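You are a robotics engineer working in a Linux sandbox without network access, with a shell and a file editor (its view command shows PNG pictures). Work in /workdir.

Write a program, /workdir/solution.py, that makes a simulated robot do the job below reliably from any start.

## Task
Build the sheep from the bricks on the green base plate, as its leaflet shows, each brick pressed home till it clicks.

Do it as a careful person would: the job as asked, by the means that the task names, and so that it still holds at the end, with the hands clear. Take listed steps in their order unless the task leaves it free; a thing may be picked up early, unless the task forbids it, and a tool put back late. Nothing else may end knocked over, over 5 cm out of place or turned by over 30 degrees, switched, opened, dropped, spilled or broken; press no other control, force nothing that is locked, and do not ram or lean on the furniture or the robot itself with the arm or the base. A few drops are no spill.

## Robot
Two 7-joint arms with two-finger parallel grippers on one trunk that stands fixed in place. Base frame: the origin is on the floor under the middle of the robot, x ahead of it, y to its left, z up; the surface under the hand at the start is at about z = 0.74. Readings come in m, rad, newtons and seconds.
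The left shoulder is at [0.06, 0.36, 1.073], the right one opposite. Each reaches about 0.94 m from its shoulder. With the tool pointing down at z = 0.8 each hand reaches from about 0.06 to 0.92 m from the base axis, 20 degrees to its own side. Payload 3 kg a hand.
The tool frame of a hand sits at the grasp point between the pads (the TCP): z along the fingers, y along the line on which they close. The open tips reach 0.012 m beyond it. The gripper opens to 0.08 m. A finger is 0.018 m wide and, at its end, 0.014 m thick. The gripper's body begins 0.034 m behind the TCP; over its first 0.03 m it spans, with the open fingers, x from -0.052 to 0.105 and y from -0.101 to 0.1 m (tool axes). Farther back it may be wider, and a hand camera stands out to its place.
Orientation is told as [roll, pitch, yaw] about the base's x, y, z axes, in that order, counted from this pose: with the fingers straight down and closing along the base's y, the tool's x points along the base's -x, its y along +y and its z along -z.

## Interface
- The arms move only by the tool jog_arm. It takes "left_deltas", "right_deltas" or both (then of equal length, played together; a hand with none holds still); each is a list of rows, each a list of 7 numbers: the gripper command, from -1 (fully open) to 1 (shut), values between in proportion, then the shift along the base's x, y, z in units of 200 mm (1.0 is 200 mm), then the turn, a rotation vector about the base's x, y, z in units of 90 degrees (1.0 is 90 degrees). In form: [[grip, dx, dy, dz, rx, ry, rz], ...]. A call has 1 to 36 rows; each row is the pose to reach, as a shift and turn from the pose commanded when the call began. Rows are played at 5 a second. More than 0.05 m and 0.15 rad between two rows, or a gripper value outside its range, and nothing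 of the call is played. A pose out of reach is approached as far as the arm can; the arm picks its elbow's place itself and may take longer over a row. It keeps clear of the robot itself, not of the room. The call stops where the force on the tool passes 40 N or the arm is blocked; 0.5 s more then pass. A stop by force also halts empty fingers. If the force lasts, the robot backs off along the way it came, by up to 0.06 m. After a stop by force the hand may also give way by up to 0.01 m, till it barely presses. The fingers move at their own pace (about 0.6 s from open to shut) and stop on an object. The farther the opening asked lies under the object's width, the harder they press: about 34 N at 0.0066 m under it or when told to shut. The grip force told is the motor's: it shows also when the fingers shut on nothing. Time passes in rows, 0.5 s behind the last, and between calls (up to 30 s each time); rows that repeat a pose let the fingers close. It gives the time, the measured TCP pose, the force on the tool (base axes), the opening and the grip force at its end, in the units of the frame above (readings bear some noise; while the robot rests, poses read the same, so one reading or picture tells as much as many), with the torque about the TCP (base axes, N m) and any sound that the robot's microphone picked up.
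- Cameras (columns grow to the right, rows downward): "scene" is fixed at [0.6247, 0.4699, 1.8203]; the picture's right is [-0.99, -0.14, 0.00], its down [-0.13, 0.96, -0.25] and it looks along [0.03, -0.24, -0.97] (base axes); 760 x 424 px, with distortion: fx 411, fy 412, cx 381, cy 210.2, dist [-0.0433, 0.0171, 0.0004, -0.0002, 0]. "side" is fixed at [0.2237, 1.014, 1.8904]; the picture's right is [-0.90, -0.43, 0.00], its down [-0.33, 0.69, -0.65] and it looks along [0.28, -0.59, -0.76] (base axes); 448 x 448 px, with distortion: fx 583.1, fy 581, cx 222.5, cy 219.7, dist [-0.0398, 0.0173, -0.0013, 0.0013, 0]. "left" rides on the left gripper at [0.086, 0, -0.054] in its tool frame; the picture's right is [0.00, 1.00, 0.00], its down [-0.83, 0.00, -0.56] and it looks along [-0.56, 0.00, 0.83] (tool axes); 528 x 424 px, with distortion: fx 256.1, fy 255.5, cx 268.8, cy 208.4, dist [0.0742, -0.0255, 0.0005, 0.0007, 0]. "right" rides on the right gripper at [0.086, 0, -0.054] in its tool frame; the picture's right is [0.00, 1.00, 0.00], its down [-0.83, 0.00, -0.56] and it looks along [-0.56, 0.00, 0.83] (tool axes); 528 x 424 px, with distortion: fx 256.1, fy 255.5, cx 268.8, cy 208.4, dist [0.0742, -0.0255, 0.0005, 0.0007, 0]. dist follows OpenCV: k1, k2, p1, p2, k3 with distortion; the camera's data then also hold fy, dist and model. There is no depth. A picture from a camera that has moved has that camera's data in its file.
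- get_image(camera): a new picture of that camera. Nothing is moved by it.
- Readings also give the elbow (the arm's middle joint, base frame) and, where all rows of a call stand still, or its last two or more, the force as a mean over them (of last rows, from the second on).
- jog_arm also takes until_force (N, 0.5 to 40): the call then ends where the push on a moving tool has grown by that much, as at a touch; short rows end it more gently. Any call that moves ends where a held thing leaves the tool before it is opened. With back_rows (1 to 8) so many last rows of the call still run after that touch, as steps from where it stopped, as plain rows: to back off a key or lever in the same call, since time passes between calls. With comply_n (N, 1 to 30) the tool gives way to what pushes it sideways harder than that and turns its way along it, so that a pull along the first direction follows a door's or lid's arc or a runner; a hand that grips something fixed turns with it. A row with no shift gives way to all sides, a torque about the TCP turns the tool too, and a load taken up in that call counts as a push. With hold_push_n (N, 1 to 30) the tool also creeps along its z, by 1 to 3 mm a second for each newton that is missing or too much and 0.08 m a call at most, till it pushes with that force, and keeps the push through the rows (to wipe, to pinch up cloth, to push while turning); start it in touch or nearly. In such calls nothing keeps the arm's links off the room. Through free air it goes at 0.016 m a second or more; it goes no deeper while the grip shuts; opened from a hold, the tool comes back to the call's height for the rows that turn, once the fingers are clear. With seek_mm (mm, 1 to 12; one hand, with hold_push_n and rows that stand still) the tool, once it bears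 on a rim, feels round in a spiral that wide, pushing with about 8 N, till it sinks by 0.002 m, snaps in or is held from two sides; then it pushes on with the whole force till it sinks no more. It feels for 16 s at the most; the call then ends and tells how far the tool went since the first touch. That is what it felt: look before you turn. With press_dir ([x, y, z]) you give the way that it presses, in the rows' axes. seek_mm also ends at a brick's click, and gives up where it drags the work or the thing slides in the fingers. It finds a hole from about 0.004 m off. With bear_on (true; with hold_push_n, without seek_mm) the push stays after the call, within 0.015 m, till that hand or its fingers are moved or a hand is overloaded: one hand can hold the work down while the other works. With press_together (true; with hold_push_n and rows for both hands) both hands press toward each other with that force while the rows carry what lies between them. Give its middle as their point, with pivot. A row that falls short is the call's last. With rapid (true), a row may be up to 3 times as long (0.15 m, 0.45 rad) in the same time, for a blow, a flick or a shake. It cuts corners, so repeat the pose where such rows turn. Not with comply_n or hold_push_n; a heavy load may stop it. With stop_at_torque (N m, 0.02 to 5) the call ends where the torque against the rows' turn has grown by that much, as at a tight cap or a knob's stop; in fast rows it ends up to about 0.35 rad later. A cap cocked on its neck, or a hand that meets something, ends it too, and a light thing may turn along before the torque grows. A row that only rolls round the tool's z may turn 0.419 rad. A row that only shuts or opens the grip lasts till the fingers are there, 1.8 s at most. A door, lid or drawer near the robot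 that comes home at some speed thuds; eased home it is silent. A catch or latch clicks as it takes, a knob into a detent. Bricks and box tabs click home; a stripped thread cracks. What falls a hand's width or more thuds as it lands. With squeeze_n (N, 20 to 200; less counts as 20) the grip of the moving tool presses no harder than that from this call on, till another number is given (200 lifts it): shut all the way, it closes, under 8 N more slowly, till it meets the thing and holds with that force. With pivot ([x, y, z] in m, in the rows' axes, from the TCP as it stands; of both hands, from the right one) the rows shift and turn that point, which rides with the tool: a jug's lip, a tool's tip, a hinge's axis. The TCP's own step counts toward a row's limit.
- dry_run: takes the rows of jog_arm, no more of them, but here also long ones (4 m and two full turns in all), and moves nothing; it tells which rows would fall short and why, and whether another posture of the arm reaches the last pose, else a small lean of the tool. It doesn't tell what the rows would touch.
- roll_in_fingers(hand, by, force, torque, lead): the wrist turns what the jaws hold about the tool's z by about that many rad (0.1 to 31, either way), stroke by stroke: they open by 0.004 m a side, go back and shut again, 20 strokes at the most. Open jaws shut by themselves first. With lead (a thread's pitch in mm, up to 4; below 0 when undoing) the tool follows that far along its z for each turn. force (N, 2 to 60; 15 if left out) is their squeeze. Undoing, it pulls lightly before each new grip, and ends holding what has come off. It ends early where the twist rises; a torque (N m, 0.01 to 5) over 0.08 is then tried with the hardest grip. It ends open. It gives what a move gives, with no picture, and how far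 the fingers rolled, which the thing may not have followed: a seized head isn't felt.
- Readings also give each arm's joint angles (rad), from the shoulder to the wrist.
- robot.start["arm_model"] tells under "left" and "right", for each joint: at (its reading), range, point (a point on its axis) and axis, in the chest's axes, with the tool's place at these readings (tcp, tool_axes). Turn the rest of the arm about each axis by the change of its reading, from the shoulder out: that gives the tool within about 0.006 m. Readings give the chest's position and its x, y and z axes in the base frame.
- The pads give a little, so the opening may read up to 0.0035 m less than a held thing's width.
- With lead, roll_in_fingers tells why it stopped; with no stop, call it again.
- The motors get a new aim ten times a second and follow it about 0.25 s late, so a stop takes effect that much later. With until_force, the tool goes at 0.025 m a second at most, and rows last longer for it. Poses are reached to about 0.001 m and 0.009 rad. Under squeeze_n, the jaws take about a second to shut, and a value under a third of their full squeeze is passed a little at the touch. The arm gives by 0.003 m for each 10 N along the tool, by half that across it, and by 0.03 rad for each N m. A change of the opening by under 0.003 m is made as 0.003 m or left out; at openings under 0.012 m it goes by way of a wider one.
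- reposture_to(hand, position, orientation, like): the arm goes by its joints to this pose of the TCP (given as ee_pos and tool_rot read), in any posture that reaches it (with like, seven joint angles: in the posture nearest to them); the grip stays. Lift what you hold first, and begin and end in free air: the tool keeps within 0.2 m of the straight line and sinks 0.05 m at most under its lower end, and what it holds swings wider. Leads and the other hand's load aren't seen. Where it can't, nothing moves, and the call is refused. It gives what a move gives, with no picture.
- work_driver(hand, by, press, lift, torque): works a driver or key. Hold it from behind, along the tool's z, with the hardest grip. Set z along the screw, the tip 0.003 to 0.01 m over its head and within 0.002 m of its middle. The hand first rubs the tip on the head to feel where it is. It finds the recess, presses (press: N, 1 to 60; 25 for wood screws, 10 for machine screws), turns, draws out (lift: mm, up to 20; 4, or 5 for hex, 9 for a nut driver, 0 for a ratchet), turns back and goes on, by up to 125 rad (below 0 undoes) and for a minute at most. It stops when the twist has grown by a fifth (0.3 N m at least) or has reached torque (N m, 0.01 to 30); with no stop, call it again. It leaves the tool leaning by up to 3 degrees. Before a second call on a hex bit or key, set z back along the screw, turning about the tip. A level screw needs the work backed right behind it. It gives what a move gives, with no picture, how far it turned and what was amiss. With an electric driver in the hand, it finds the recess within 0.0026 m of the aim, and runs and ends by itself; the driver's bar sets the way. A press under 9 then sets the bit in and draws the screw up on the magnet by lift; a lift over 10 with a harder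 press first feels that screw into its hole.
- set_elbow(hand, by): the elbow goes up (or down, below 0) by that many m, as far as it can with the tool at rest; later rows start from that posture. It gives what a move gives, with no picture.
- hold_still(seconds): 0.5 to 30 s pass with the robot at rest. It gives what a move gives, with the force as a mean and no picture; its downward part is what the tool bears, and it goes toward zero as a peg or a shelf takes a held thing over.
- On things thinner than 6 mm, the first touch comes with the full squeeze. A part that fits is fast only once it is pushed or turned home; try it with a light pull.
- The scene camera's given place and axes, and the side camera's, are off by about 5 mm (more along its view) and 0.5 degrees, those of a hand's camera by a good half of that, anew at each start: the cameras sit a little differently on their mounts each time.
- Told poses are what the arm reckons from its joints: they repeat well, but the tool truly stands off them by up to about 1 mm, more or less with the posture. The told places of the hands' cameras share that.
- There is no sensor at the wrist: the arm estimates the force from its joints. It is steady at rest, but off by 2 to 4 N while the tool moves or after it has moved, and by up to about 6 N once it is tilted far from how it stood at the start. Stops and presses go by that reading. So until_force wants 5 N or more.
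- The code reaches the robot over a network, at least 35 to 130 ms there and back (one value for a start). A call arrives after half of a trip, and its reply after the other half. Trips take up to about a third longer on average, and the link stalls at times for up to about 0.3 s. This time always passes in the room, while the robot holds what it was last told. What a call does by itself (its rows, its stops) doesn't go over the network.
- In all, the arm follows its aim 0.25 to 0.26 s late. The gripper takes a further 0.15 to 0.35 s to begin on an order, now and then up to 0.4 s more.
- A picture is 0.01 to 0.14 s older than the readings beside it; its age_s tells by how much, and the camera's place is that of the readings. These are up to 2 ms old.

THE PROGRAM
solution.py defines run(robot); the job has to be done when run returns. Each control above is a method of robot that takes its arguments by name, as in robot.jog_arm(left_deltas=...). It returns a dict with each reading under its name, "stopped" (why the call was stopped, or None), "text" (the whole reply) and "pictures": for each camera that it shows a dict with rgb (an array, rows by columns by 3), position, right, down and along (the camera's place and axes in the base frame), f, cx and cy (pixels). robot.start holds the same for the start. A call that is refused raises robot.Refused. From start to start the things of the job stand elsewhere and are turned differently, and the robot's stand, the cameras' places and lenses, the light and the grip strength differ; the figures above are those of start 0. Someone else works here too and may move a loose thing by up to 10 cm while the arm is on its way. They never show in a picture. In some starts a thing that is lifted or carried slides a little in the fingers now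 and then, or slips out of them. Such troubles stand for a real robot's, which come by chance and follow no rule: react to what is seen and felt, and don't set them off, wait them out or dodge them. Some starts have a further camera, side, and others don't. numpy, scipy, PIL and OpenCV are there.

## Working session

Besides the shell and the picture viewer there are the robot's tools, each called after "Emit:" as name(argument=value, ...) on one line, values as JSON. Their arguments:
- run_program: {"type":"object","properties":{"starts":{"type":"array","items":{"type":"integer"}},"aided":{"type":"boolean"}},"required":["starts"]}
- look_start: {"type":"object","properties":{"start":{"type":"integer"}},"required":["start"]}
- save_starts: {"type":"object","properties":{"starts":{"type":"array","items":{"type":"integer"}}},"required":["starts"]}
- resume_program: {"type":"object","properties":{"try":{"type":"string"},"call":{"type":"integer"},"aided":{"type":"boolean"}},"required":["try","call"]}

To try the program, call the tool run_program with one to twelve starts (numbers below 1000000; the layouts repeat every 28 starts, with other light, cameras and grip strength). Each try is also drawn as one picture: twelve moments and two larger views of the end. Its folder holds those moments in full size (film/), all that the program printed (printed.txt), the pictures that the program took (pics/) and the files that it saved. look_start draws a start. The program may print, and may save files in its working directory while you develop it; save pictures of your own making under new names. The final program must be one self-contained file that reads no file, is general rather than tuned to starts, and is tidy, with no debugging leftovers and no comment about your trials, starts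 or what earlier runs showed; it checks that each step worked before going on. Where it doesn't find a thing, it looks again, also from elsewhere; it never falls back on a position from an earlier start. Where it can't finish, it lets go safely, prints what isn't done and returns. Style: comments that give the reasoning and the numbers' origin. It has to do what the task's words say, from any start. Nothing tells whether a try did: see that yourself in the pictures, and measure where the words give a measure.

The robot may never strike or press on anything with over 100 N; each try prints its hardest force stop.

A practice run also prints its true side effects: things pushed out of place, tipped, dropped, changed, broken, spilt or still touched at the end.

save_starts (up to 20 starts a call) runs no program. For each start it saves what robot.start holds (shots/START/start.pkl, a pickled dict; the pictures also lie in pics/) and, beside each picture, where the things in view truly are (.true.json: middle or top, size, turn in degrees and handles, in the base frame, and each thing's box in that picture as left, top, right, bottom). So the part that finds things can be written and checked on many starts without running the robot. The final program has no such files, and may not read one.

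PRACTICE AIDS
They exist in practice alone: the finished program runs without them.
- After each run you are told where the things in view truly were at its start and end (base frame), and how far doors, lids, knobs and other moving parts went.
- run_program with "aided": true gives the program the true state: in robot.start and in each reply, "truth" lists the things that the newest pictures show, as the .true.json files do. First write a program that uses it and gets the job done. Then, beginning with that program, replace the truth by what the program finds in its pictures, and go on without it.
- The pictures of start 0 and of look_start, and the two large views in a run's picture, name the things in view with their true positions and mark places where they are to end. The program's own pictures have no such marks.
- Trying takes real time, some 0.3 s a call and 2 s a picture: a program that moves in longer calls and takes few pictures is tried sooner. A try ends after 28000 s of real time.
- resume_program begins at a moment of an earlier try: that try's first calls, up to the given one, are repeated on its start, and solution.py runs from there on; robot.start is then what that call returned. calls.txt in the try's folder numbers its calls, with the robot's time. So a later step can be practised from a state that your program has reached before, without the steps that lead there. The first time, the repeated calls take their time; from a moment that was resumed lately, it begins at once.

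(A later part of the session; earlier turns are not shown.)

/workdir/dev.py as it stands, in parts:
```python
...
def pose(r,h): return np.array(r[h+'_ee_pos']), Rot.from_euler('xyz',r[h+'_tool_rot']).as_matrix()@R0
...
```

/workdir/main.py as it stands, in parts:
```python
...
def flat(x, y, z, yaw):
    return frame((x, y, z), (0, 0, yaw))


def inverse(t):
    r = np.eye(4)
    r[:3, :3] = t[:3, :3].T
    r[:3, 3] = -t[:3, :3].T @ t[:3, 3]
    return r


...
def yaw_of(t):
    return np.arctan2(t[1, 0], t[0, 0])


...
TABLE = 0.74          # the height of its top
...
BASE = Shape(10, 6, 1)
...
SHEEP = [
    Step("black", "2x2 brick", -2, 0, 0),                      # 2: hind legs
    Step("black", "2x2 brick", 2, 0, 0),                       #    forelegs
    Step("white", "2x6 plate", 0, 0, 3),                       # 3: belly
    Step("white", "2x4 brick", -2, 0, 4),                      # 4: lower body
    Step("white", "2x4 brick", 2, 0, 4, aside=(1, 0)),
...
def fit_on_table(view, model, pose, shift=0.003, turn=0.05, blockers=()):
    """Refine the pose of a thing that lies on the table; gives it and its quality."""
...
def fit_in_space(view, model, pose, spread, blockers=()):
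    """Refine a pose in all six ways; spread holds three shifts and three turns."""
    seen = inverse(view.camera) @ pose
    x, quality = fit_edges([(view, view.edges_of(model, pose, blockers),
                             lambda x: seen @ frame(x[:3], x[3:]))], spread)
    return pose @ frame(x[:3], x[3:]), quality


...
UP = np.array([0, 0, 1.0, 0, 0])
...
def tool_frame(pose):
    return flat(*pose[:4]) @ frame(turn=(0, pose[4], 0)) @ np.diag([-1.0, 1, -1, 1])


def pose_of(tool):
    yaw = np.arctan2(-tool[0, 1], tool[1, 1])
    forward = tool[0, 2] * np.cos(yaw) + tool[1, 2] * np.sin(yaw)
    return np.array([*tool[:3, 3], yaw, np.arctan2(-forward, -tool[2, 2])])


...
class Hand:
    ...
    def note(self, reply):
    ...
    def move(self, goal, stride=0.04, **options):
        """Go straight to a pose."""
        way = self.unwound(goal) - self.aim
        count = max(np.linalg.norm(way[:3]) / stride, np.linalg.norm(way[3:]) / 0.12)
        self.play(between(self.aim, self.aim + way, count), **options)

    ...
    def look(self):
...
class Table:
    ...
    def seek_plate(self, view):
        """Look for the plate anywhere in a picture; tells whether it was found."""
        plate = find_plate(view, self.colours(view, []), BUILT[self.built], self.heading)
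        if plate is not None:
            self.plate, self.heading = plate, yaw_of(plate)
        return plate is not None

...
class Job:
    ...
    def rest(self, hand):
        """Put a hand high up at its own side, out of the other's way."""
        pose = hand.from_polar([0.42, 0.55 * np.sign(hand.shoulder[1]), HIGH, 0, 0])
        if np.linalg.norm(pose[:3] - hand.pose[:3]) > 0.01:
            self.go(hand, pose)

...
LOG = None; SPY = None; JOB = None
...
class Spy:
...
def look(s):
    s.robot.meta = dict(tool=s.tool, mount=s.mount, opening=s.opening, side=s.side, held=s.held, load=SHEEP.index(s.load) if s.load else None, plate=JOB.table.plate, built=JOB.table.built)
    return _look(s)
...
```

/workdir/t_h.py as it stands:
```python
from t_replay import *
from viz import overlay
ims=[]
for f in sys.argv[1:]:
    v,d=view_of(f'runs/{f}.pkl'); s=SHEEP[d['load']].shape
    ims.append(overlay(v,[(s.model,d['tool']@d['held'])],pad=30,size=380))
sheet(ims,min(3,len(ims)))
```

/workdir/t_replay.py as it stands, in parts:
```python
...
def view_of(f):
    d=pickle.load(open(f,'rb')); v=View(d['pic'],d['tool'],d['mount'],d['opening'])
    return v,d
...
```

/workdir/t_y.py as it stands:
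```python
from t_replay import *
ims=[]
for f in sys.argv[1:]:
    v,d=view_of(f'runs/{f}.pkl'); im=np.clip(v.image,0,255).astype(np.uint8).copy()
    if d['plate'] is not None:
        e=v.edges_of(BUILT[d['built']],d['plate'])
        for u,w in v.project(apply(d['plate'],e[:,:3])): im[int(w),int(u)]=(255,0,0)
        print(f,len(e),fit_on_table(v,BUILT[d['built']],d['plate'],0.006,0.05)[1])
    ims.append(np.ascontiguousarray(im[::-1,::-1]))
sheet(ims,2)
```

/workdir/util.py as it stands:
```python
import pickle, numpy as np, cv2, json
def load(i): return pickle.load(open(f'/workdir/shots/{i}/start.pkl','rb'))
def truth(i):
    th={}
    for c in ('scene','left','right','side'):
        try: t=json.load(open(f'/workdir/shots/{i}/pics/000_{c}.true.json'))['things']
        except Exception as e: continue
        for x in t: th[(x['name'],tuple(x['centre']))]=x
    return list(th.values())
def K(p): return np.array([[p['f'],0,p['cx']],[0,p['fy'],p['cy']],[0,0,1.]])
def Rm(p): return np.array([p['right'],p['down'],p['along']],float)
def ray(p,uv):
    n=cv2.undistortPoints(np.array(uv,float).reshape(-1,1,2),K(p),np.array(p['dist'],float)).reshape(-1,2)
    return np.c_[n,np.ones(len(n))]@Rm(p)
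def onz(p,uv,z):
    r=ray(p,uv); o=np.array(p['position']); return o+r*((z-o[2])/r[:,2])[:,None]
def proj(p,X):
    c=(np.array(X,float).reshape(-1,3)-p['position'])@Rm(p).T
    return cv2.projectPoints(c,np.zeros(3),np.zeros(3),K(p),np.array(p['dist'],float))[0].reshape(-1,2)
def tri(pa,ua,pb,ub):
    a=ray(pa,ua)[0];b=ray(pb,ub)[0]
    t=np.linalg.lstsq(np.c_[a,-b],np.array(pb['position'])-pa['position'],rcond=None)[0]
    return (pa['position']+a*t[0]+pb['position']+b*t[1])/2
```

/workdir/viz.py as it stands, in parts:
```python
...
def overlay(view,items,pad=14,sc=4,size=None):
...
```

```bash
cd /workdir && sed -n 14,50p runs/017_start5/joints.txt | cut -c1-128
```

```text
14 jog l [0.5684, 0.4354, 0.8525] [-0.005, 0.0, 0.503] [-0.251, 0.279, 0.099, 2.353, -0.047, 0.508, 0.387] [0.2231, 0.3939, 1.35
15 jog l [0.5669, 0.4345, 0.8512] [-0.005, -0.002, 0.503] [-0.251, 0.279, 0.099, 2.36, -0.049, 0.503, 0.389] [0.2231, 0.3929, 1.
16 jog l [0.5399, 0.4171, 0.8671] [0.001, -0.003, 0.489] [-0.234, 0.178, 0.112, 2.459, -0.049, 0.504, 0.407] [0.195, 0.383, 1.37
17 jog l [0.5675, 0.4352, 0.8596] [0.003, 0.0, 0.506] [-0.244, 0.262, 0.094, 2.354, -0.054, 0.529, 0.398] [0.218, 0.3919, 1.3571
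18 jog l [0.5674, 0.4363, 0.856] [0.003, 0.0, 0.506] [-0.246, 0.269, 0.093, 2.354, -0.056, 0.522, 0.398] [0.2199, 0.3921, 1.3561
19 jog l [0.5674, 0.4345, 0.8536] [0.003, 0.0, 0.506] [-0.243, 0.276, 0.093, 2.354, -0.058, 0.515, 0.401] [0.222, 0.392, 1.355]
20 jog l [0.5681, 0.4356, 0.8534] [0.003, 0.0, 0.506] [-0.244, 0.278, 0.091, 2.351, -0.058, 0.517, 0.4] [0.2229, 0.393, 1.354]
21 jog l [0.5673, 0.4344, 0.8525] [0.003, 0.0, 0.506] [-0.243, 0.278, 0.091, 2.354, -0.058, 0.511, 0.403] [0.2231, 0.3921, 1.354
22 jog l [0.5679, 0.4357, 0.8525] [0.003, 0.0, 0.506] [-0.243, 0.279, 0.091, 2.353, -0.058, 0.513, 0.4] [0.2229, 0.393, 1.3542]
23 jog l [0.568, 0.4357, 0.8526] [0.003, 0.0, 0.506] [-0.243, 0.279, 0.091, 2.353, -0.058, 0.513, 0.4] [0.2229, 0.393, 1.3542]
24 jog l [0.568, 0.4345, 0.8526] [0.003, 0.0, 0.506] [-0.241, 0.279, 0.091, 2.353, -0.058, 0.513, 0.403] [0.2231, 0.3919, 1.354]
25 jog l [0.567, 0.4347, 0.8536] [0.003, 0.0, 0.506] [-0.243, 0.274, 0.093, 2.356, -0.056, 0.515, 0.401] [0.2218, 0.3919, 1.355]
26 jog l [0.5667, 0.4355, 0.8503] [0.003, 0.0, 0.506] [-0.243, 0.283, 0.091, 2.356, -0.058, 0.508, 0.401] [0.224, 0.3931, 1.354]
27 jog l [0.5629, 0.4576, 0.867] [0.003, 0.0, 0.524] [-0.272, 0.243, 0.079, 2.356, -0.042, 0.546, 0.363] [0.212, 0.396, 1.36]
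28 jog l [0.5668, 0.4359, 0.8589] [0.005, 0.002, 0.498] [-0.243, 0.262, 0.091, 2.356, -0.054, 0.529, 0.389] [0.218, 0.391, 1.357
29 jog l [0.5678, 0.4357, 0.8563] [0.005, 0.002, 0.498] [-0.243, 0.271, 0.091, 2.351, -0.056, 0.525, 0.391] [0.2211, 0.3921, 1.3
30 jog l [0.5671, 0.4342, 0.8527] [0.005, 0.002, 0.498] [-0.239, 0.278, 0.089, 2.354, -0.058, 0.515, 0.394] [0.2231, 0.3921, 1.3
31 jog l [0.5679, 0.4355, 0.8531] [0.005, 0.002, 0.498] [-0.241, 0.279, 0.089, 2.351, -0.056, 0.517, 0.391] [0.2231, 0.3921, 1.3
32 jog l [0.5679, 0.4354, 0.8501] [0.005, 0.002, 0.498] [-0.239, 0.284, 0.087, 2.351, -0.058, 0.51, 0.393] [0.2251, 0.3929, 1.35
33 jog l [0.5531, 0.4279, 0.867] [0.0, -0.005, 0.457] [-0.243, 0.208, 0.103, 2.412, -0.047, 0.518, 0.354] [0.203, 0.3871, 1.3651
34 jog l [0.5684, 0.4357, 0.8588] [0.002, -0.004, 0.503] [-0.239, 0.264, 0.089, 2.354, -0.051, 0.524, 0.391] [0.219, 0.3911, 1.3
35 jog l [0.5683, 0.4355, 0.8567] [0.002, -0.004, 0.503] [-0.239, 0.269, 0.087, 2.354, -0.052, 0.518, 0.393] [0.22, 0.3918, 1.35
36 jog l [0.5678, 0.4356, 0.8539] [0.002, -0.004, 0.503] [-0.239, 0.276, 0.087, 2.356, -0.052, 0.51, 0.393] [0.2219, 0.392, 1.35
37 jog l [0.5679, 0.4355, 0.8525] [0.002, -0.004, 0.503] [-0.239, 0.278, 0.086, 2.356, -0.054, 0.508, 0.393] [0.2229, 0.392, 1.3
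38 jog l [0.5679, 0.4355, 0.8527] [0.002, -0.004, 0.503] [-0.239, 0.278, 0.086, 2.356, -0.054, 0.508, 0.393] [0.2229, 0.392, 1.3
39 jog l [0.5676, 0.4345, 0.8537] [0.002, -0.004, 0.503] [-0.237, 0.274, 0.087, 2.356, -0.052, 0.51, 0.394] [0.222, 0.3921, 1.35
40 jog l [0.5677, 0.4355, 0.8527] [0.002, -0.004, 0.503] [-0.239, 0.278, 0.086, 2.354, -0.052, 0.508, 0.393] [0.2231, 0.3922, 1.
41 jog l [0.5677, 0.4354, 0.8528] [0.002, -0.004, 0.503] [-0.239, 0.278, 0.086, 2.356, -0.054, 0.508, 0.393] [0.2231, 0.3922, 1.
42 jog l [0.5679, 0.4343, 0.8529] [0.002, -0.004, 0.503] [-0.237, 0.278, 0.087, 2.356, -0.054, 0.508, 0.396] [0.2231, 0.3922, 1.
43 jog l [0.5679, 0.4345, 0.8507] [0.002, -0.004, 0.503] [-0.236, 0.283, 0.086, 2.356, -0.054, 0.503, 0.396] [0.224, 0.392, 1.35
44 jog l [0.5761, 0.4368, 0.867] [0.002, -0.002, 0.541] [-0.232, 0.262, 0.082, 2.327, -0.044, 0.553, 0.426] [0.2181, 0.3908, 1.3
45 jog l [0.5691, 0.4354, 0.8587] [0.002, -0.002, 0.501] [-0.236, 0.265, 0.086, 2.351, -0.051, 0.525, 0.391] [0.219, 0.391, 1.35
46 jog l [0.5698, 0.4352, 0.8567] [0.002, -0.002, 0.501] [-0.236, 0.272, 0.086, 2.347, -0.051, 0.522, 0.393] [0.2209, 0.3908, 1.
47 jog l [0.5682, 0.4352, 0.8551] [0.002, -0.002, 0.501] [-0.236, 0.272, 0.086, 2.353, -0.051, 0.517, 0.393] [0.2209, 0.392, 1.3
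48 jog l [0.5682, 0.4353, 0.8542] [0.002, -0.002, 0.501] [-0.236, 0.276, 0.084, 2.353, -0.052, 0.513, 0.393] [0.222, 0.392, 1.35
49 jog l [0.568, 0.4352, 0.8532] [0.002, -0.002, 0.501] [-0.236, 0.278, 0.084, 2.353, -0.052, 0.511, 0.393] [0.223, 0.3921, 1.35
50 jog l [0.5672, 0.4352, 0.8534] [0.002, -0.002, 0.501] [-0.236, 0.276, 0.084, 2.356, -0.052, 0.51, 0.393] [0.222, 0.3919, 1.35
```

```bash
cd /workdir && cat > exp3.py <<'EOF'

def run(robot):
    global LOG, SPY, JLOG; JLOG=open('joints.txt','w'); LOG = open('log.txt','w'); SPY = Spy(robot)
    job=Job(SPY); h=job.builder; t=job.table; h.look()
    job.rest(job.hands[1])
    h.move(np.array([0.52,0.37,0.95,0,0.5])); t.seek_plate(h.look())
    home=pose_of(t.plate@tool_frame([0,0,0.05,0,0])); h.move(home+0.1*UP); h.move(home); out=[]
    def rec(tag):
        v=h.look(); p,q=fit_on_table(v,BASE.model,t.plate); p,q=fit_in_space(v,BASE.model,p,[0.002,0.002,0.002,0.005,0.005,0.02])
        out.append((tag,h.aim.copy(),h.pose.copy(),inverse(p)@v.tool,p))
    rec('0')
    for ax in(1,0,2):
        for k in [*range(1,11),*range(9,-1,-1)]:
            g=home.copy(); g[ax]+=0.0003*k; h.move(g); rec(f'{ax}')
    pickle.dump(out,open('out.pkl','wb'))
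EOF
cat main.py exp3.py > solution.py
```

```text
(no output)
```

Emit:
run_program(starts=[5])

```text
start 5: the program ran to its end; ended at 87 s after 129 calls; force stops 0; side effects: none; picture: runs/018_start5/film.png
truly, at the start (base frame, m): green base plate middle [0.519, 0.372, 0.745], turned -103.0 degrees; black two-by-two brick middle [0.617, 0.604, 0.752], turned -53.0 degrees; black two-by-two brick middle [0.741, 0.274, 0.752], turned 101.0 degrees; white two-by-six building plate middle [0.663, 0.253, 0.745], turned -91.0 degrees; white two-by-four brick middle [0.692, 0.354, 0.752], turned -36.0 degrees; white two-by-four brick middle [0.381, 0.723, 0.752], turned -55.0 degrees; white two-by-four brick middle [0.494, 0.035, 0.752], turned 136.0 degrees; white two-by-two sloped brick middle [0.774, 0.54, 0.752], turned -63.0 degrees; white two-by-two brick middle [0.655, -0.052, 0.752], turned -49.0 degrees; white two-by-four building plate middle [0.705, 0.604, 0.745], turned -71.0 degrees; red two-by-two building plate middle [0.737, 0.421, 0.745], turned 170.0 degrees; black two-by-three brick middle [0.588, -0.012, 0.752], turned -66.0 degrees; black one-by-four building plate middle [0.504, 0.613, 0.745], turned -44.0 degrees; black two-by-two sloped brick middle [0.45, 0.111, 0.752], turned 154.0 degrees; white one-by-two brick middle [0.831, 0.692, 0.752], turned -43.0 degrees; yellow round brick middle [0.388, 0.296, 0.752], turned 109.0 degrees
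truly, at the end (base frame, m): green base plate middle [0.519, 0.372, 0.745], turned -103.0 degrees; black two-by-two brick middle [0.617, 0.604, 0.752], turned -53.0 degrees; black two-by-two brick middle [0.741, 0.274, 0.752], turned 101.0 degrees; white two-by-six building plate middle [0.663, 0.253, 0.745], turned -91.0 degrees; white two-by-four brick middle [0.692, 0.354, 0.752], turned -36.0 degrees; white two-by-four brick middle [0.381, 0.723, 0.752], turned -55.0 degrees; white two-by-four brick middle [0.494, 0.035, 0.752], turned 136.0 degrees; white two-by-two sloped brick middle [0.774, 0.54, 0.752], turned -63.0 degrees; white two-by-two brick middle [0.655, -0.052, 0.752], turned -49.0 degrees; white two-by-four building plate middle [0.705, 0.604, 0.745], turned -71.0 degrees; red two-by-two building plate middle [0.737, 0.421, 0.745], turned 170.0 degrees; black two-by-three brick middle [0.588, -0.012, 0.752], turned -66.0 degrees; black one-by-four building plate middle [0.504, 0.613, 0.745], turned -44.0 degrees; black two-by-two sloped brick middle [0.45, 0.111, 0.752], turned 154.0 degrees; white one-by-two brick middle [0.831, 0.692, 0.752], turned -43.0 degrees; yellow round brick middle [0.388, 0.296, 0.752], turned 109.0 degrees
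```

```bash
cd /workdir && python - <<'EOF'
import pickle,numpy as np
np.set_printoptions(suppress=True,precision=2,linewidth=200)
o=pickle.load(open('runs/018_start5/out.pkl','rb')); P=o[0][4]
A=np.array([x[1][:3] for x in o]); T=np.array([x[2][:3] for x in o]); V=np.array([(P@x[3])[:3,3] for x in o])
for ax,s in((1,slice(0,21)),(0,slice(20,41)),(2,slice(40,61))):
    print('axis',ax)
    for n,X in(('aim ',A),('told',T),('seen',V)): print(n,(X[s,ax]-A[0,ax])*1000)
print('sd told-seen',(T-V).std(0)*1000,'aim-seen',(A-V).std(0)*1000,'aim-told',(A-T).std(0)*1000)
print('during z: seen x',(V[40:,0]-A[0,0])*1000,'\n y',(V[40:,1]-A[0,1])*1000)
EOF
```

```text
axis 1
aim  [0.  0.3 0.6 0.9 1.2 1.5 1.8 2.1 2.4 2.7 3.  2.7 2.4 2.1 1.8 1.5 1.2 0.9 0.6 0.3 0. ]
told [-0.  -0.   0.5  0.4  1.5  1.5  1.4  2.4  2.4  2.3  2.3  2.3  2.3  2.3  1.3  1.3  1.3  1.3  0.5  0.5  0.5]
seen [-0.   -0.08  0.38  0.37  1.35  1.35  1.34  2.37  2.38  2.37  2.36  2.36  2.35  2.35  1.29  1.34  1.35  1.32  0.32  0.33  0.35]
axis 0
aim  [0.  0.3 0.6 0.9 1.2 1.5 1.8 2.1 2.4 2.7 3.  2.7 2.4 2.1 1.8 1.5 1.2 0.9 0.6 0.3 0. ]
told [-0.33 -0.33  0.47  0.47  0.47  1.57  1.57  1.57  2.27  2.27  2.77  2.87  2.37  2.37  2.37  1.07  1.07  1.17  0.27  0.17  0.17]
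seen [-0.45 -0.46  0.52  0.53  0.52  1.53  1.53  1.55  2.22  2.21  2.88  2.89  2.18  2.18  2.19  1.17  1.16  1.17  0.17  0.15  0.17]
axis 2
aim  [0.  0.3 0.6 0.9 1.2 1.5 1.8 2.1 2.4 2.7 3.  2.7 2.4 2.1 1.8 1.5 1.2 0.9 0.6 0.3 0. ]
told [-0.1 -0.1  1.1  1.   1.   1.   2.1  2.1  2.1  3.   2.9  2.9  2.9  1.8  1.8  1.8  0.8  0.9  0.9 -0.2 -0.1]
seen [-0.26 -0.27  0.76  0.74  0.75  0.75  1.74  1.71  1.71  2.82  2.72  2.74  2.74  1.67  1.72  1.72  0.66  0.7   0.7  -0.35 -0.29]
sd told-seen [0.11 0.11 0.1 ] aim-seen [0.3  0.24 0.21] aim-told [0.3  0.28 0.23]
during z: seen x [0.17 0.16 0.13 0.15 0.15 0.16 0.15 0.13 0.14 0.14 0.11 0.11 0.11 0.09 0.13 0.12 0.08 0.08 0.09 0.13 0.08] 
 y [-0.03 -0.03 -0.04 -0.03 -0.02 -0.02 -0.03 -0.03 -0.03 -0.06 -0.07 -0.06 -0.06 -0.08 -0.06 -0.06 -0.09 -0.08 -0.08 -0.07 -0.06]
```

```bash
cd /workdir
cat > exp3.py <<'EOF'

def run(robot):
    global LOG, SPY, JLOG; JLOG=open('joints.txt','w'); LOG = open('log.txt','w'); SPY = Spy(robot)
    job=Job(SPY); h=job.builder; rng=np.random.default_rng(1); out={}
    job.rest(job.hands[1])
    for n,home in enumerate([np.array([0.55,0.36,0.87,-1.57,0]),np.array([0.6,0.12,0.87,-1.2,0])]):
        h.move(home+0.02*UP)
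        for k in range(25):
            g=home+np.array([1,1,0,0,0])*0.0001*k+np.array([0,0,0,0.001,0])*k
            h.move(home+0.012*UP); h.move(g+0.006*UP,0.004); a=h.pose; h.move(g+0.003*UP)
            out.setdefault(n,[]).append((g-home,a-home,h.pose-home))
    for k in range(40):
        home=np.array([rng.uniform(.45,.68),rng.uniform(.15,.45),0.86+rng.uniform(0,0.05),rng.uniform(-2.2,-1),0])
        h.move(home+0.02*UP+np.array([0.002,0.002,0,0,0])*rng.normal(size=5))
        if abs(h.upper_arm_roll)>0.4: h.note(SPY.set_elbow(hand='left',by=0.2))
        h.move(home+0.009*UP+np.array([0.002,0.002,0,0,0])*rng.normal(size=5),0.004); h.move(home+0.0055*UP,0.004); a=h.pose-h.aim; h.move(home+0.0035*UP)
        out.setdefault('r',[]).append((home,a,h.pose-h.aim))
    pickle.dump(out,open('out.pkl','wb'))
EOF
cat main.py exp3.py > solution.py
```

```text
(no output)
```

Emit:
run_program(starts=[5])

```text
start 5: the program ran to its end; ended at 382 s after 315 calls; force stops 0; side effects: none; picture: runs/019_start5/film.png
truly, at the start (base frame, m): green base plate middle [0.519, 0.372, 0.745], turned -103.0 degrees; black two-by-two brick middle [0.617, 0.604, 0.752], turned -53.0 degrees; black two-by-two brick middle [0.741, 0.274, 0.752], turned 101.0 degrees; white two-by-six building plate middle [0.663, 0.253, 0.745], turned -91.0 degrees; white two-by-four brick middle [0.692, 0.354, 0.752], turned -36.0 degrees; white two-by-four brick middle [0.381, 0.723, 0.752], turned -55.0 degrees; white two-by-four brick middle [0.494, 0.035, 0.752], turned 136.0 degrees; white two-by-two sloped brick middle [0.774, 0.54, 0.752], turned -63.0 degrees; white two-by-two brick middle [0.655, -0.052, 0.752], turned -49.0 degrees; white two-by-four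 building plate middle [0.705, 0.604, 0.745], turned -71.0 degrees; red two-by-two building plate middle [0.737, 0.421, 0.745], turned 170.0 degrees; black two-by-three brick middle [0.588, -0.012, 0.752], turned -66.0 degrees; black one-by-four building plate middle [0.504, 0.613, 0.745], turned -44.0 degrees; black two-by-two sloped brick middle [0.45, 0.111, 0.752], turned 154.0 degrees; white one-by-two brick middle [0.831, 0.692, 0.752], turned -43.0 degrees; yellow round brick middle [0.388, 0.296, 0.752], turned 109.0 degrees
truly, at the end (base frame, m): green base plate middle [0.519, 0.372, 0.745], turned -103.0 degrees; black two-by-two brick middle [0.617, 0.604, 0.752], turned -53.0 degrees; black two-by-two brick middle [0.741, 0.274, 0.752], turned 101.0 degrees; white two-by-six building plate middle [0.663, 0.253, 0.745], turned -91.0 degrees; white two-by-four brick middle [0.692, 0.354, 0.752], turned -36.0 degrees; white two-by-four brick middle [0.381, 0.723, 0.752], turned -55.0 degrees; white two-by-four brick middle [0.494, 0.035, 0.752], turned 136.0 degrees; white two-by-two sloped brick middle [0.774, 0.54, 0.752], turned -63.0 degrees; white two-by-two brick middle [0.655, -0.052, 0.752], turned -49.0 degrees; white two-by-four building plate middle [0.705, 0.604, 0.745], turned -71.0 degrees; red two-by-two building plate middle [0.737, 0.421, 0.745], turned 170.0 degrees; black two-by-three brick middle [0.588, -0.012, 0.752], turned -66.0 degrees; black one-by-four building plate middle [0.504, 0.613, 0.745], turned -44.0 degrees; black two-by-two sloped brick middle [0.45, 0.111, 0.752], turned 154.0 degrees; white one-by-two brick middle [0.831, 0.692, 0.752], turned -43.0 degrees; yellow round brick middle [0.388, 0.296, 0.752], turned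 109.0 degrees
```

```bash
cd /workdir && python - <<'EOF'
import pickle,numpy as np
np.set_printoptions(suppress=True,precision=1,linewidth=220)
o=pickle.load(open('runs/019_start5/out.pkl','rb'))
for n in(0,1):
    X=np.array(o[n])*1000
    for ax in(0,1,3): print(n,'xyzw'[ax],X[:,2,ax])
X=np.array(o['r'])*1000
np.set_printoptions(precision=2)
print('over',X[:,1].mean(0),X[:,1].std(0),'touch',X[:,2].mean(0),X[:,2].std(0),'change',(X[:,2]-X[:,1]).std(0))
print('radial err pct',np.percentile(np.hypot(*X[:,2,:2].T),[50,75,90,100]))
fr=(X[:,0,:3]+.5)%1-.5
for ax in range(3): print(ax,'corr with abs lattice',np.corrcoef(-fr[:,ax],X[:,2,ax])[0,1].round(2), 'pose mod 1 concentration',abs(np.exp(2j*np.pi*(X[:,0,ax]+X[:,2,ax])).mean()).round(2))
EOF
```

```text
0 x [ 0.1  0.1  0.1 -0.2  0.4  0.4  0.3  0.4  1.2  0.9  1.   1.   1.6  1.1  1.3  1.8  1.3  1.8  1.7  2.2  2.2  2.3  2.2  2.5  2.4]
0 y [-0.3 -0.4  0.6  0.1 -0.1  0.8  1.   0.9  0.3  1.2  1.3  0.9  1.2  1.4  1.8  1.5  1.6  1.4  1.7  2.2  2.   2.   2.2  2.   2.6]
0 w [ 3.  3.  3.  3.  3.  3.  3.  3. 11. 12. 11. 11. 11. 12. 11. 11. 12. 20. 18. 15. 18. 18. 25. 22. 22.]
1 x [-0.4 -0.1 -0.2  0.7  0.9 -0.1  0.4  0.2  0.5  0.7  0.8  1.1  1.5  0.9  1.1  1.5  2.1  1.6  2.2  1.9  2.   2.   2.2  2.3  2. ]
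1 y [-0.2 -0.1 -0.1  0.3  0.1  0.2  0.7  1.1  0.8  0.6  0.6  1.3  1.4  1.5  1.3  1.1  1.6  1.8  1.4  2.1  2.3  2.1  1.9  2.3  2.3]
1 w [-3. -3. -3.  7.  7.  6.  6.  6.  6.  6.  6.  6. 13. 13. 13. 13. 13. 13. 19. 19. 18. 18. 18. 24. 25.]
over [ 0.18 -0.08 -0.04  1.52 -0.43] [0.31 0.33 0.3  2.21 1.87] touch [ 0.12 -0.05 -0.05  1.42 -0.45] [0.26 0.29 0.24 2.19 1.86] change [0.15 0.28 0.25 0.44 0.57]
radial err pct [0.35 0.51 0.6  0.7 ]
0 corr with abs lattice 0.09 pose mod 1 concentration 0.14
1 corr with abs lattice -0.3 pose mod 1 concentration 0.1
2 corr with abs lattice -0.18 pose mod 1 concentration 0.21
```

```bash
cd /workdir && python t_y.py 016_start3/v024 016_start3/v025 016_start3/v052 016_start3/v045; python - <<'EOF'
import pickle
for n in(24,25,26,30,45,52,53):
    d=pickle.load(open(f'/workdir/runs/016_start3/v{n:03d}.pkl','rb'))
    print(n,d['tool'][:3,3].round(4),[(x['centre'],x['yaw'],x['tilt'],x['foot_top_z']) for x in d['truth'] if 'base' in x['name'] or ('black two-by-two b' in x['name'] and abs(x['centre'][0]-0.56)<0.05)])
EOF
```

```text
016_start3/v024 1074 0.5084725438125562
016_start3/v025 1079 0.5160939975870342
016_start3/v052 1078 0.38315506835062924
016_start3/v045 1077 0.47758842485279696
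24 [0.5601 0.1942 0.7738] [([0.563, 0.164, 0.745], -85.0, 0, [0.74, 0.751]), ([0.56, 0.195, 0.767], 4.0, 0, [0.755, 0.779])]
25 [0.5616 0.1952 0.774 ] [([0.563, 0.163, 0.745], -85.0, 0, [0.74, 0.751]), ([0.562, 0.196, 0.767], 4.0, 0, [0.755, 0.779])]
26 [0.5603 0.1953 0.7746] [([0.563, 0.163, 0.745], -85.0, 0, [0.74, 0.751]), ([0.56, 0.196, 0.768], 4.0, 0, [0.756, 0.78])]
30 [0.5603 0.1944 0.7732] [([0.563, 0.163, 0.745], -86.0, 0, [0.74, 0.751]), ([0.56, 0.195, 0.767], 4.0, 1, [0.755, 0.778])]
45 [0.5615 0.1967 0.7738] [([0.563, 0.165, 0.745], -86.0, 0, [0.74, 0.751]), ([0.562, 0.197, 0.767], 4.0, 0, [0.755, 0.779])]
52 [0.5606 0.1962 0.7745] [([0.563, 0.165, 0.745], -86.0, 0, [0.74, 0.751]), ([0.561, 0.197, 0.768], 5.0, 0, [0.756, 0.78])]
53 [0.5605 0.1963 0.8048] [([0.563, 0.165, 0.745], -85.0, 0, [0.74, 0.751]), ([0.56, 0.197, 0.758], 5.0, 0, [0.746, 0.77])]
```

View /workdir/pics/a.png

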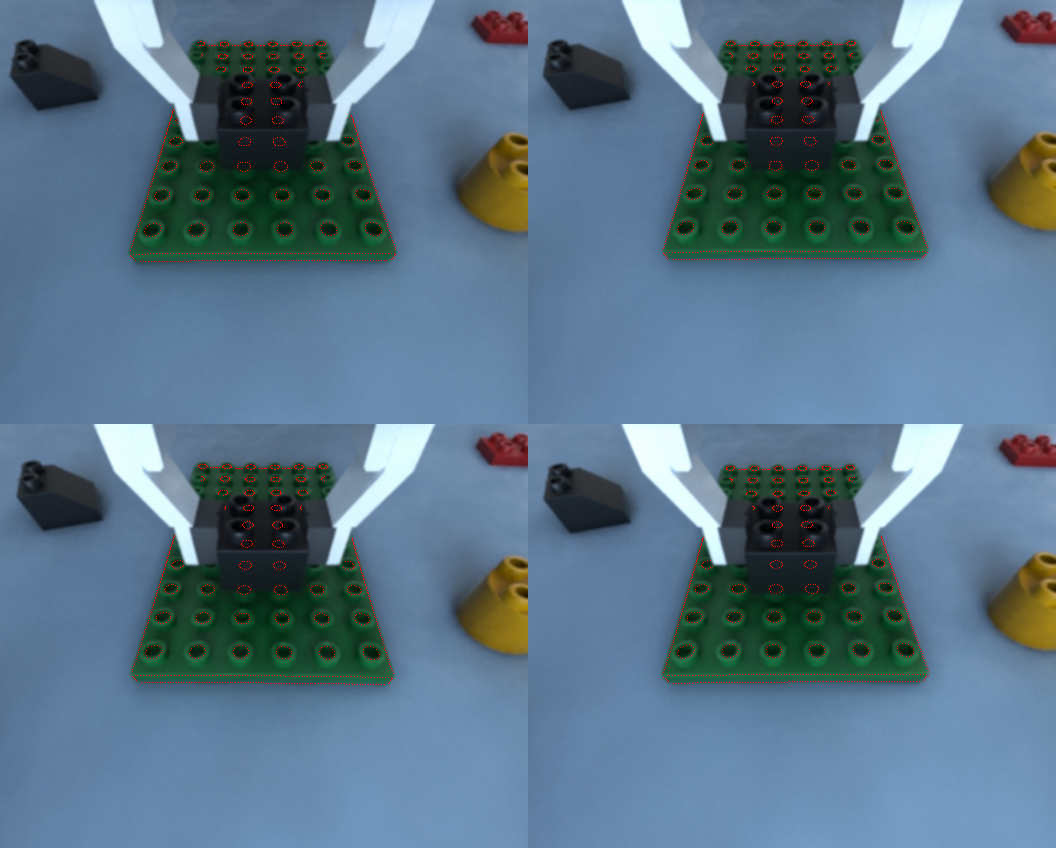

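```bash
cd /workdir
cat > t_bias2.py <<'EOF'
from t_replay import *
import re
O=pickle.load(open('bias.pkl','rb')); out=[]
for f in sorted(glob.glob('runs/016_start*/log.txt')):
    run=f[:-8]; last=None
    for l in open(f):
        m=re.match(r'\[\d+ v(\d+)\] (gripped|sight)',l)
        if not m: continue
        n=int(m[1])
        if m[2]=='gripped': last=n; dx=None; continue
        o=next(o for o in O if o['run']==run[5:] and o['v']==n)
        v,d=view_of(f'{run}/v{n:03d}.pkl'); step=SHEEP[d['load']]
        if dx is None:
            vg,dg=view_of(f'{run}/v{last:03d}.pkl'); vh,dh=view_of(f'{run}/v{last-1:03d}.pkl')
            picked=vg.tool@d['held']; picked=flat(*picked[:2,3],TABLE,yaw_of(picked))
            p,q=fit_on_table(vh,step.shape.model,picked)
            R=flat(0,0,0,pose_of(vg.tool)[3]+np.pi)[:3,:3]
            dx=(p[:3,3]-picked[:3,3])@R*1000
        o['E']['hover','flat']=o['E']['pick','flat']+dx*(1,0,0); o['E']['hover','space']=o['E']['pick','space']+dx*(1,0,0)
        o['E']['mix','flat']=o['E']['pick','flat']+dx*(.5,0,0)
pickle.dump(O,open('bias2.pkl','wb'))
np.set_printoptions(suppress=True,precision=2,linewidth=200)
Y=[o for o in O if o['n']==14 and o['q1']>0.36]
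O=[o for o in O if o['q1']>0.36 and o['tilt']<2 and o['n']<14]
for k in [('pick','flat'),('hover','flat'),('hover','space'),('mix','flat')]:
    e=np.array([o['E'][k] for o in O]); print(k,e.mean(0),e.std(0))
    print('    by run',np.array([np.mean([o['E'][k][0] for o in O if o['run']==r]) for r in sorted({o['run'] for o in O})]))
    print('    by step',np.array([np.mean([o['E'][k][0] for o in O if o['n']==n]) for n in range(14)]))
for k in [('pick','flat'),('hover','flat'),('hover','space'),('narrow','flat'),('narrow','space')]: print('yellow',k,np.array([o['E'][k][0] for o in Y]))
print([(o['run'][9:],round(o['h'],2)) for o in Y])
EOF
python t_bias2.py
```

```text
('pick', 'flat') [-0.56 -0.07 -0.13] [0.51 0.45 0.37]
    by run [-0.67 -0.7  -0.61 -0.57 -0.38 -0.59 -0.66 -0.31]
    by step [-0.61 -0.77 -0.38 -0.46 -0.47 -0.31 -0.46 -0.43 -0.45 -0.47 -0.75 -1.11 -0.78 -0.54]
('hover', 'flat') [-0.06 -0.07 -0.13] [0.52 0.45 0.37]
    by run [ 0.1  -0.19 -0.08 -0.02 -0.01 -0.15 -0.17  0.  ]
    by step [-0.   -0.19 -0.05  0.03 -0.13  0.34 -0.09  0.16  0.17  0.02 -0.25 -0.71 -0.2  -0.18]
('hover', 'space') [-0.09 -0.06 -0.34] [0.52 0.43 0.39]
    by run [ 0.08 -0.2  -0.21  0.02  0.01 -0.2  -0.25  0.01]
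    by step [-0.17 -0.28 -0.11 -0.02 -0.27  0.25 -0.08  0.03  0.28 -0.03 -0.3  -0.56 -0.01 -0.03]
('mix', 'flat') [-0.31 -0.07 -0.13] [0.49 0.45 0.37]
    by run [-0.28 -0.44 -0.35 -0.29 -0.2  -0.37 -0.41 -0.15]
    by step [-0.31 -0.48 -0.21 -0.21 -0.3   0.02 -0.28 -0.14 -0.14 -0.22 -0.5  -0.91 -0.49 -0.36]
yellow ('pick', 'flat') [-1.84 -0.53 -0.94 -1.02 -0.91  0.07  0.5 ]
yellow ('hover', 'flat') [-0.74  0.58  0.3  -0.5  -0.39  0.39  0.83]
yellow ('hover', 'space') [-1.12 -0.07  0.07 -0.78 -0.63  0.27  1.28]
yellow ('narrow', 'flat') [-0.92  0.96 -0.22 -0.32  0.32 -0.23  0.27]
yellow ('narrow', 'space') [-1.3   0.31 -0.46 -0.59  0.08 -0.35  0.73]
[('0', np.float64(0.13)), ('0', np.float64(0.01)), ('10', np.float64(0.13)), ('6', np.float64(0.13)), ('6', np.float64(0.01)), ('9', np.float64(0.13)), ('9', np.float64(0.01))]
```

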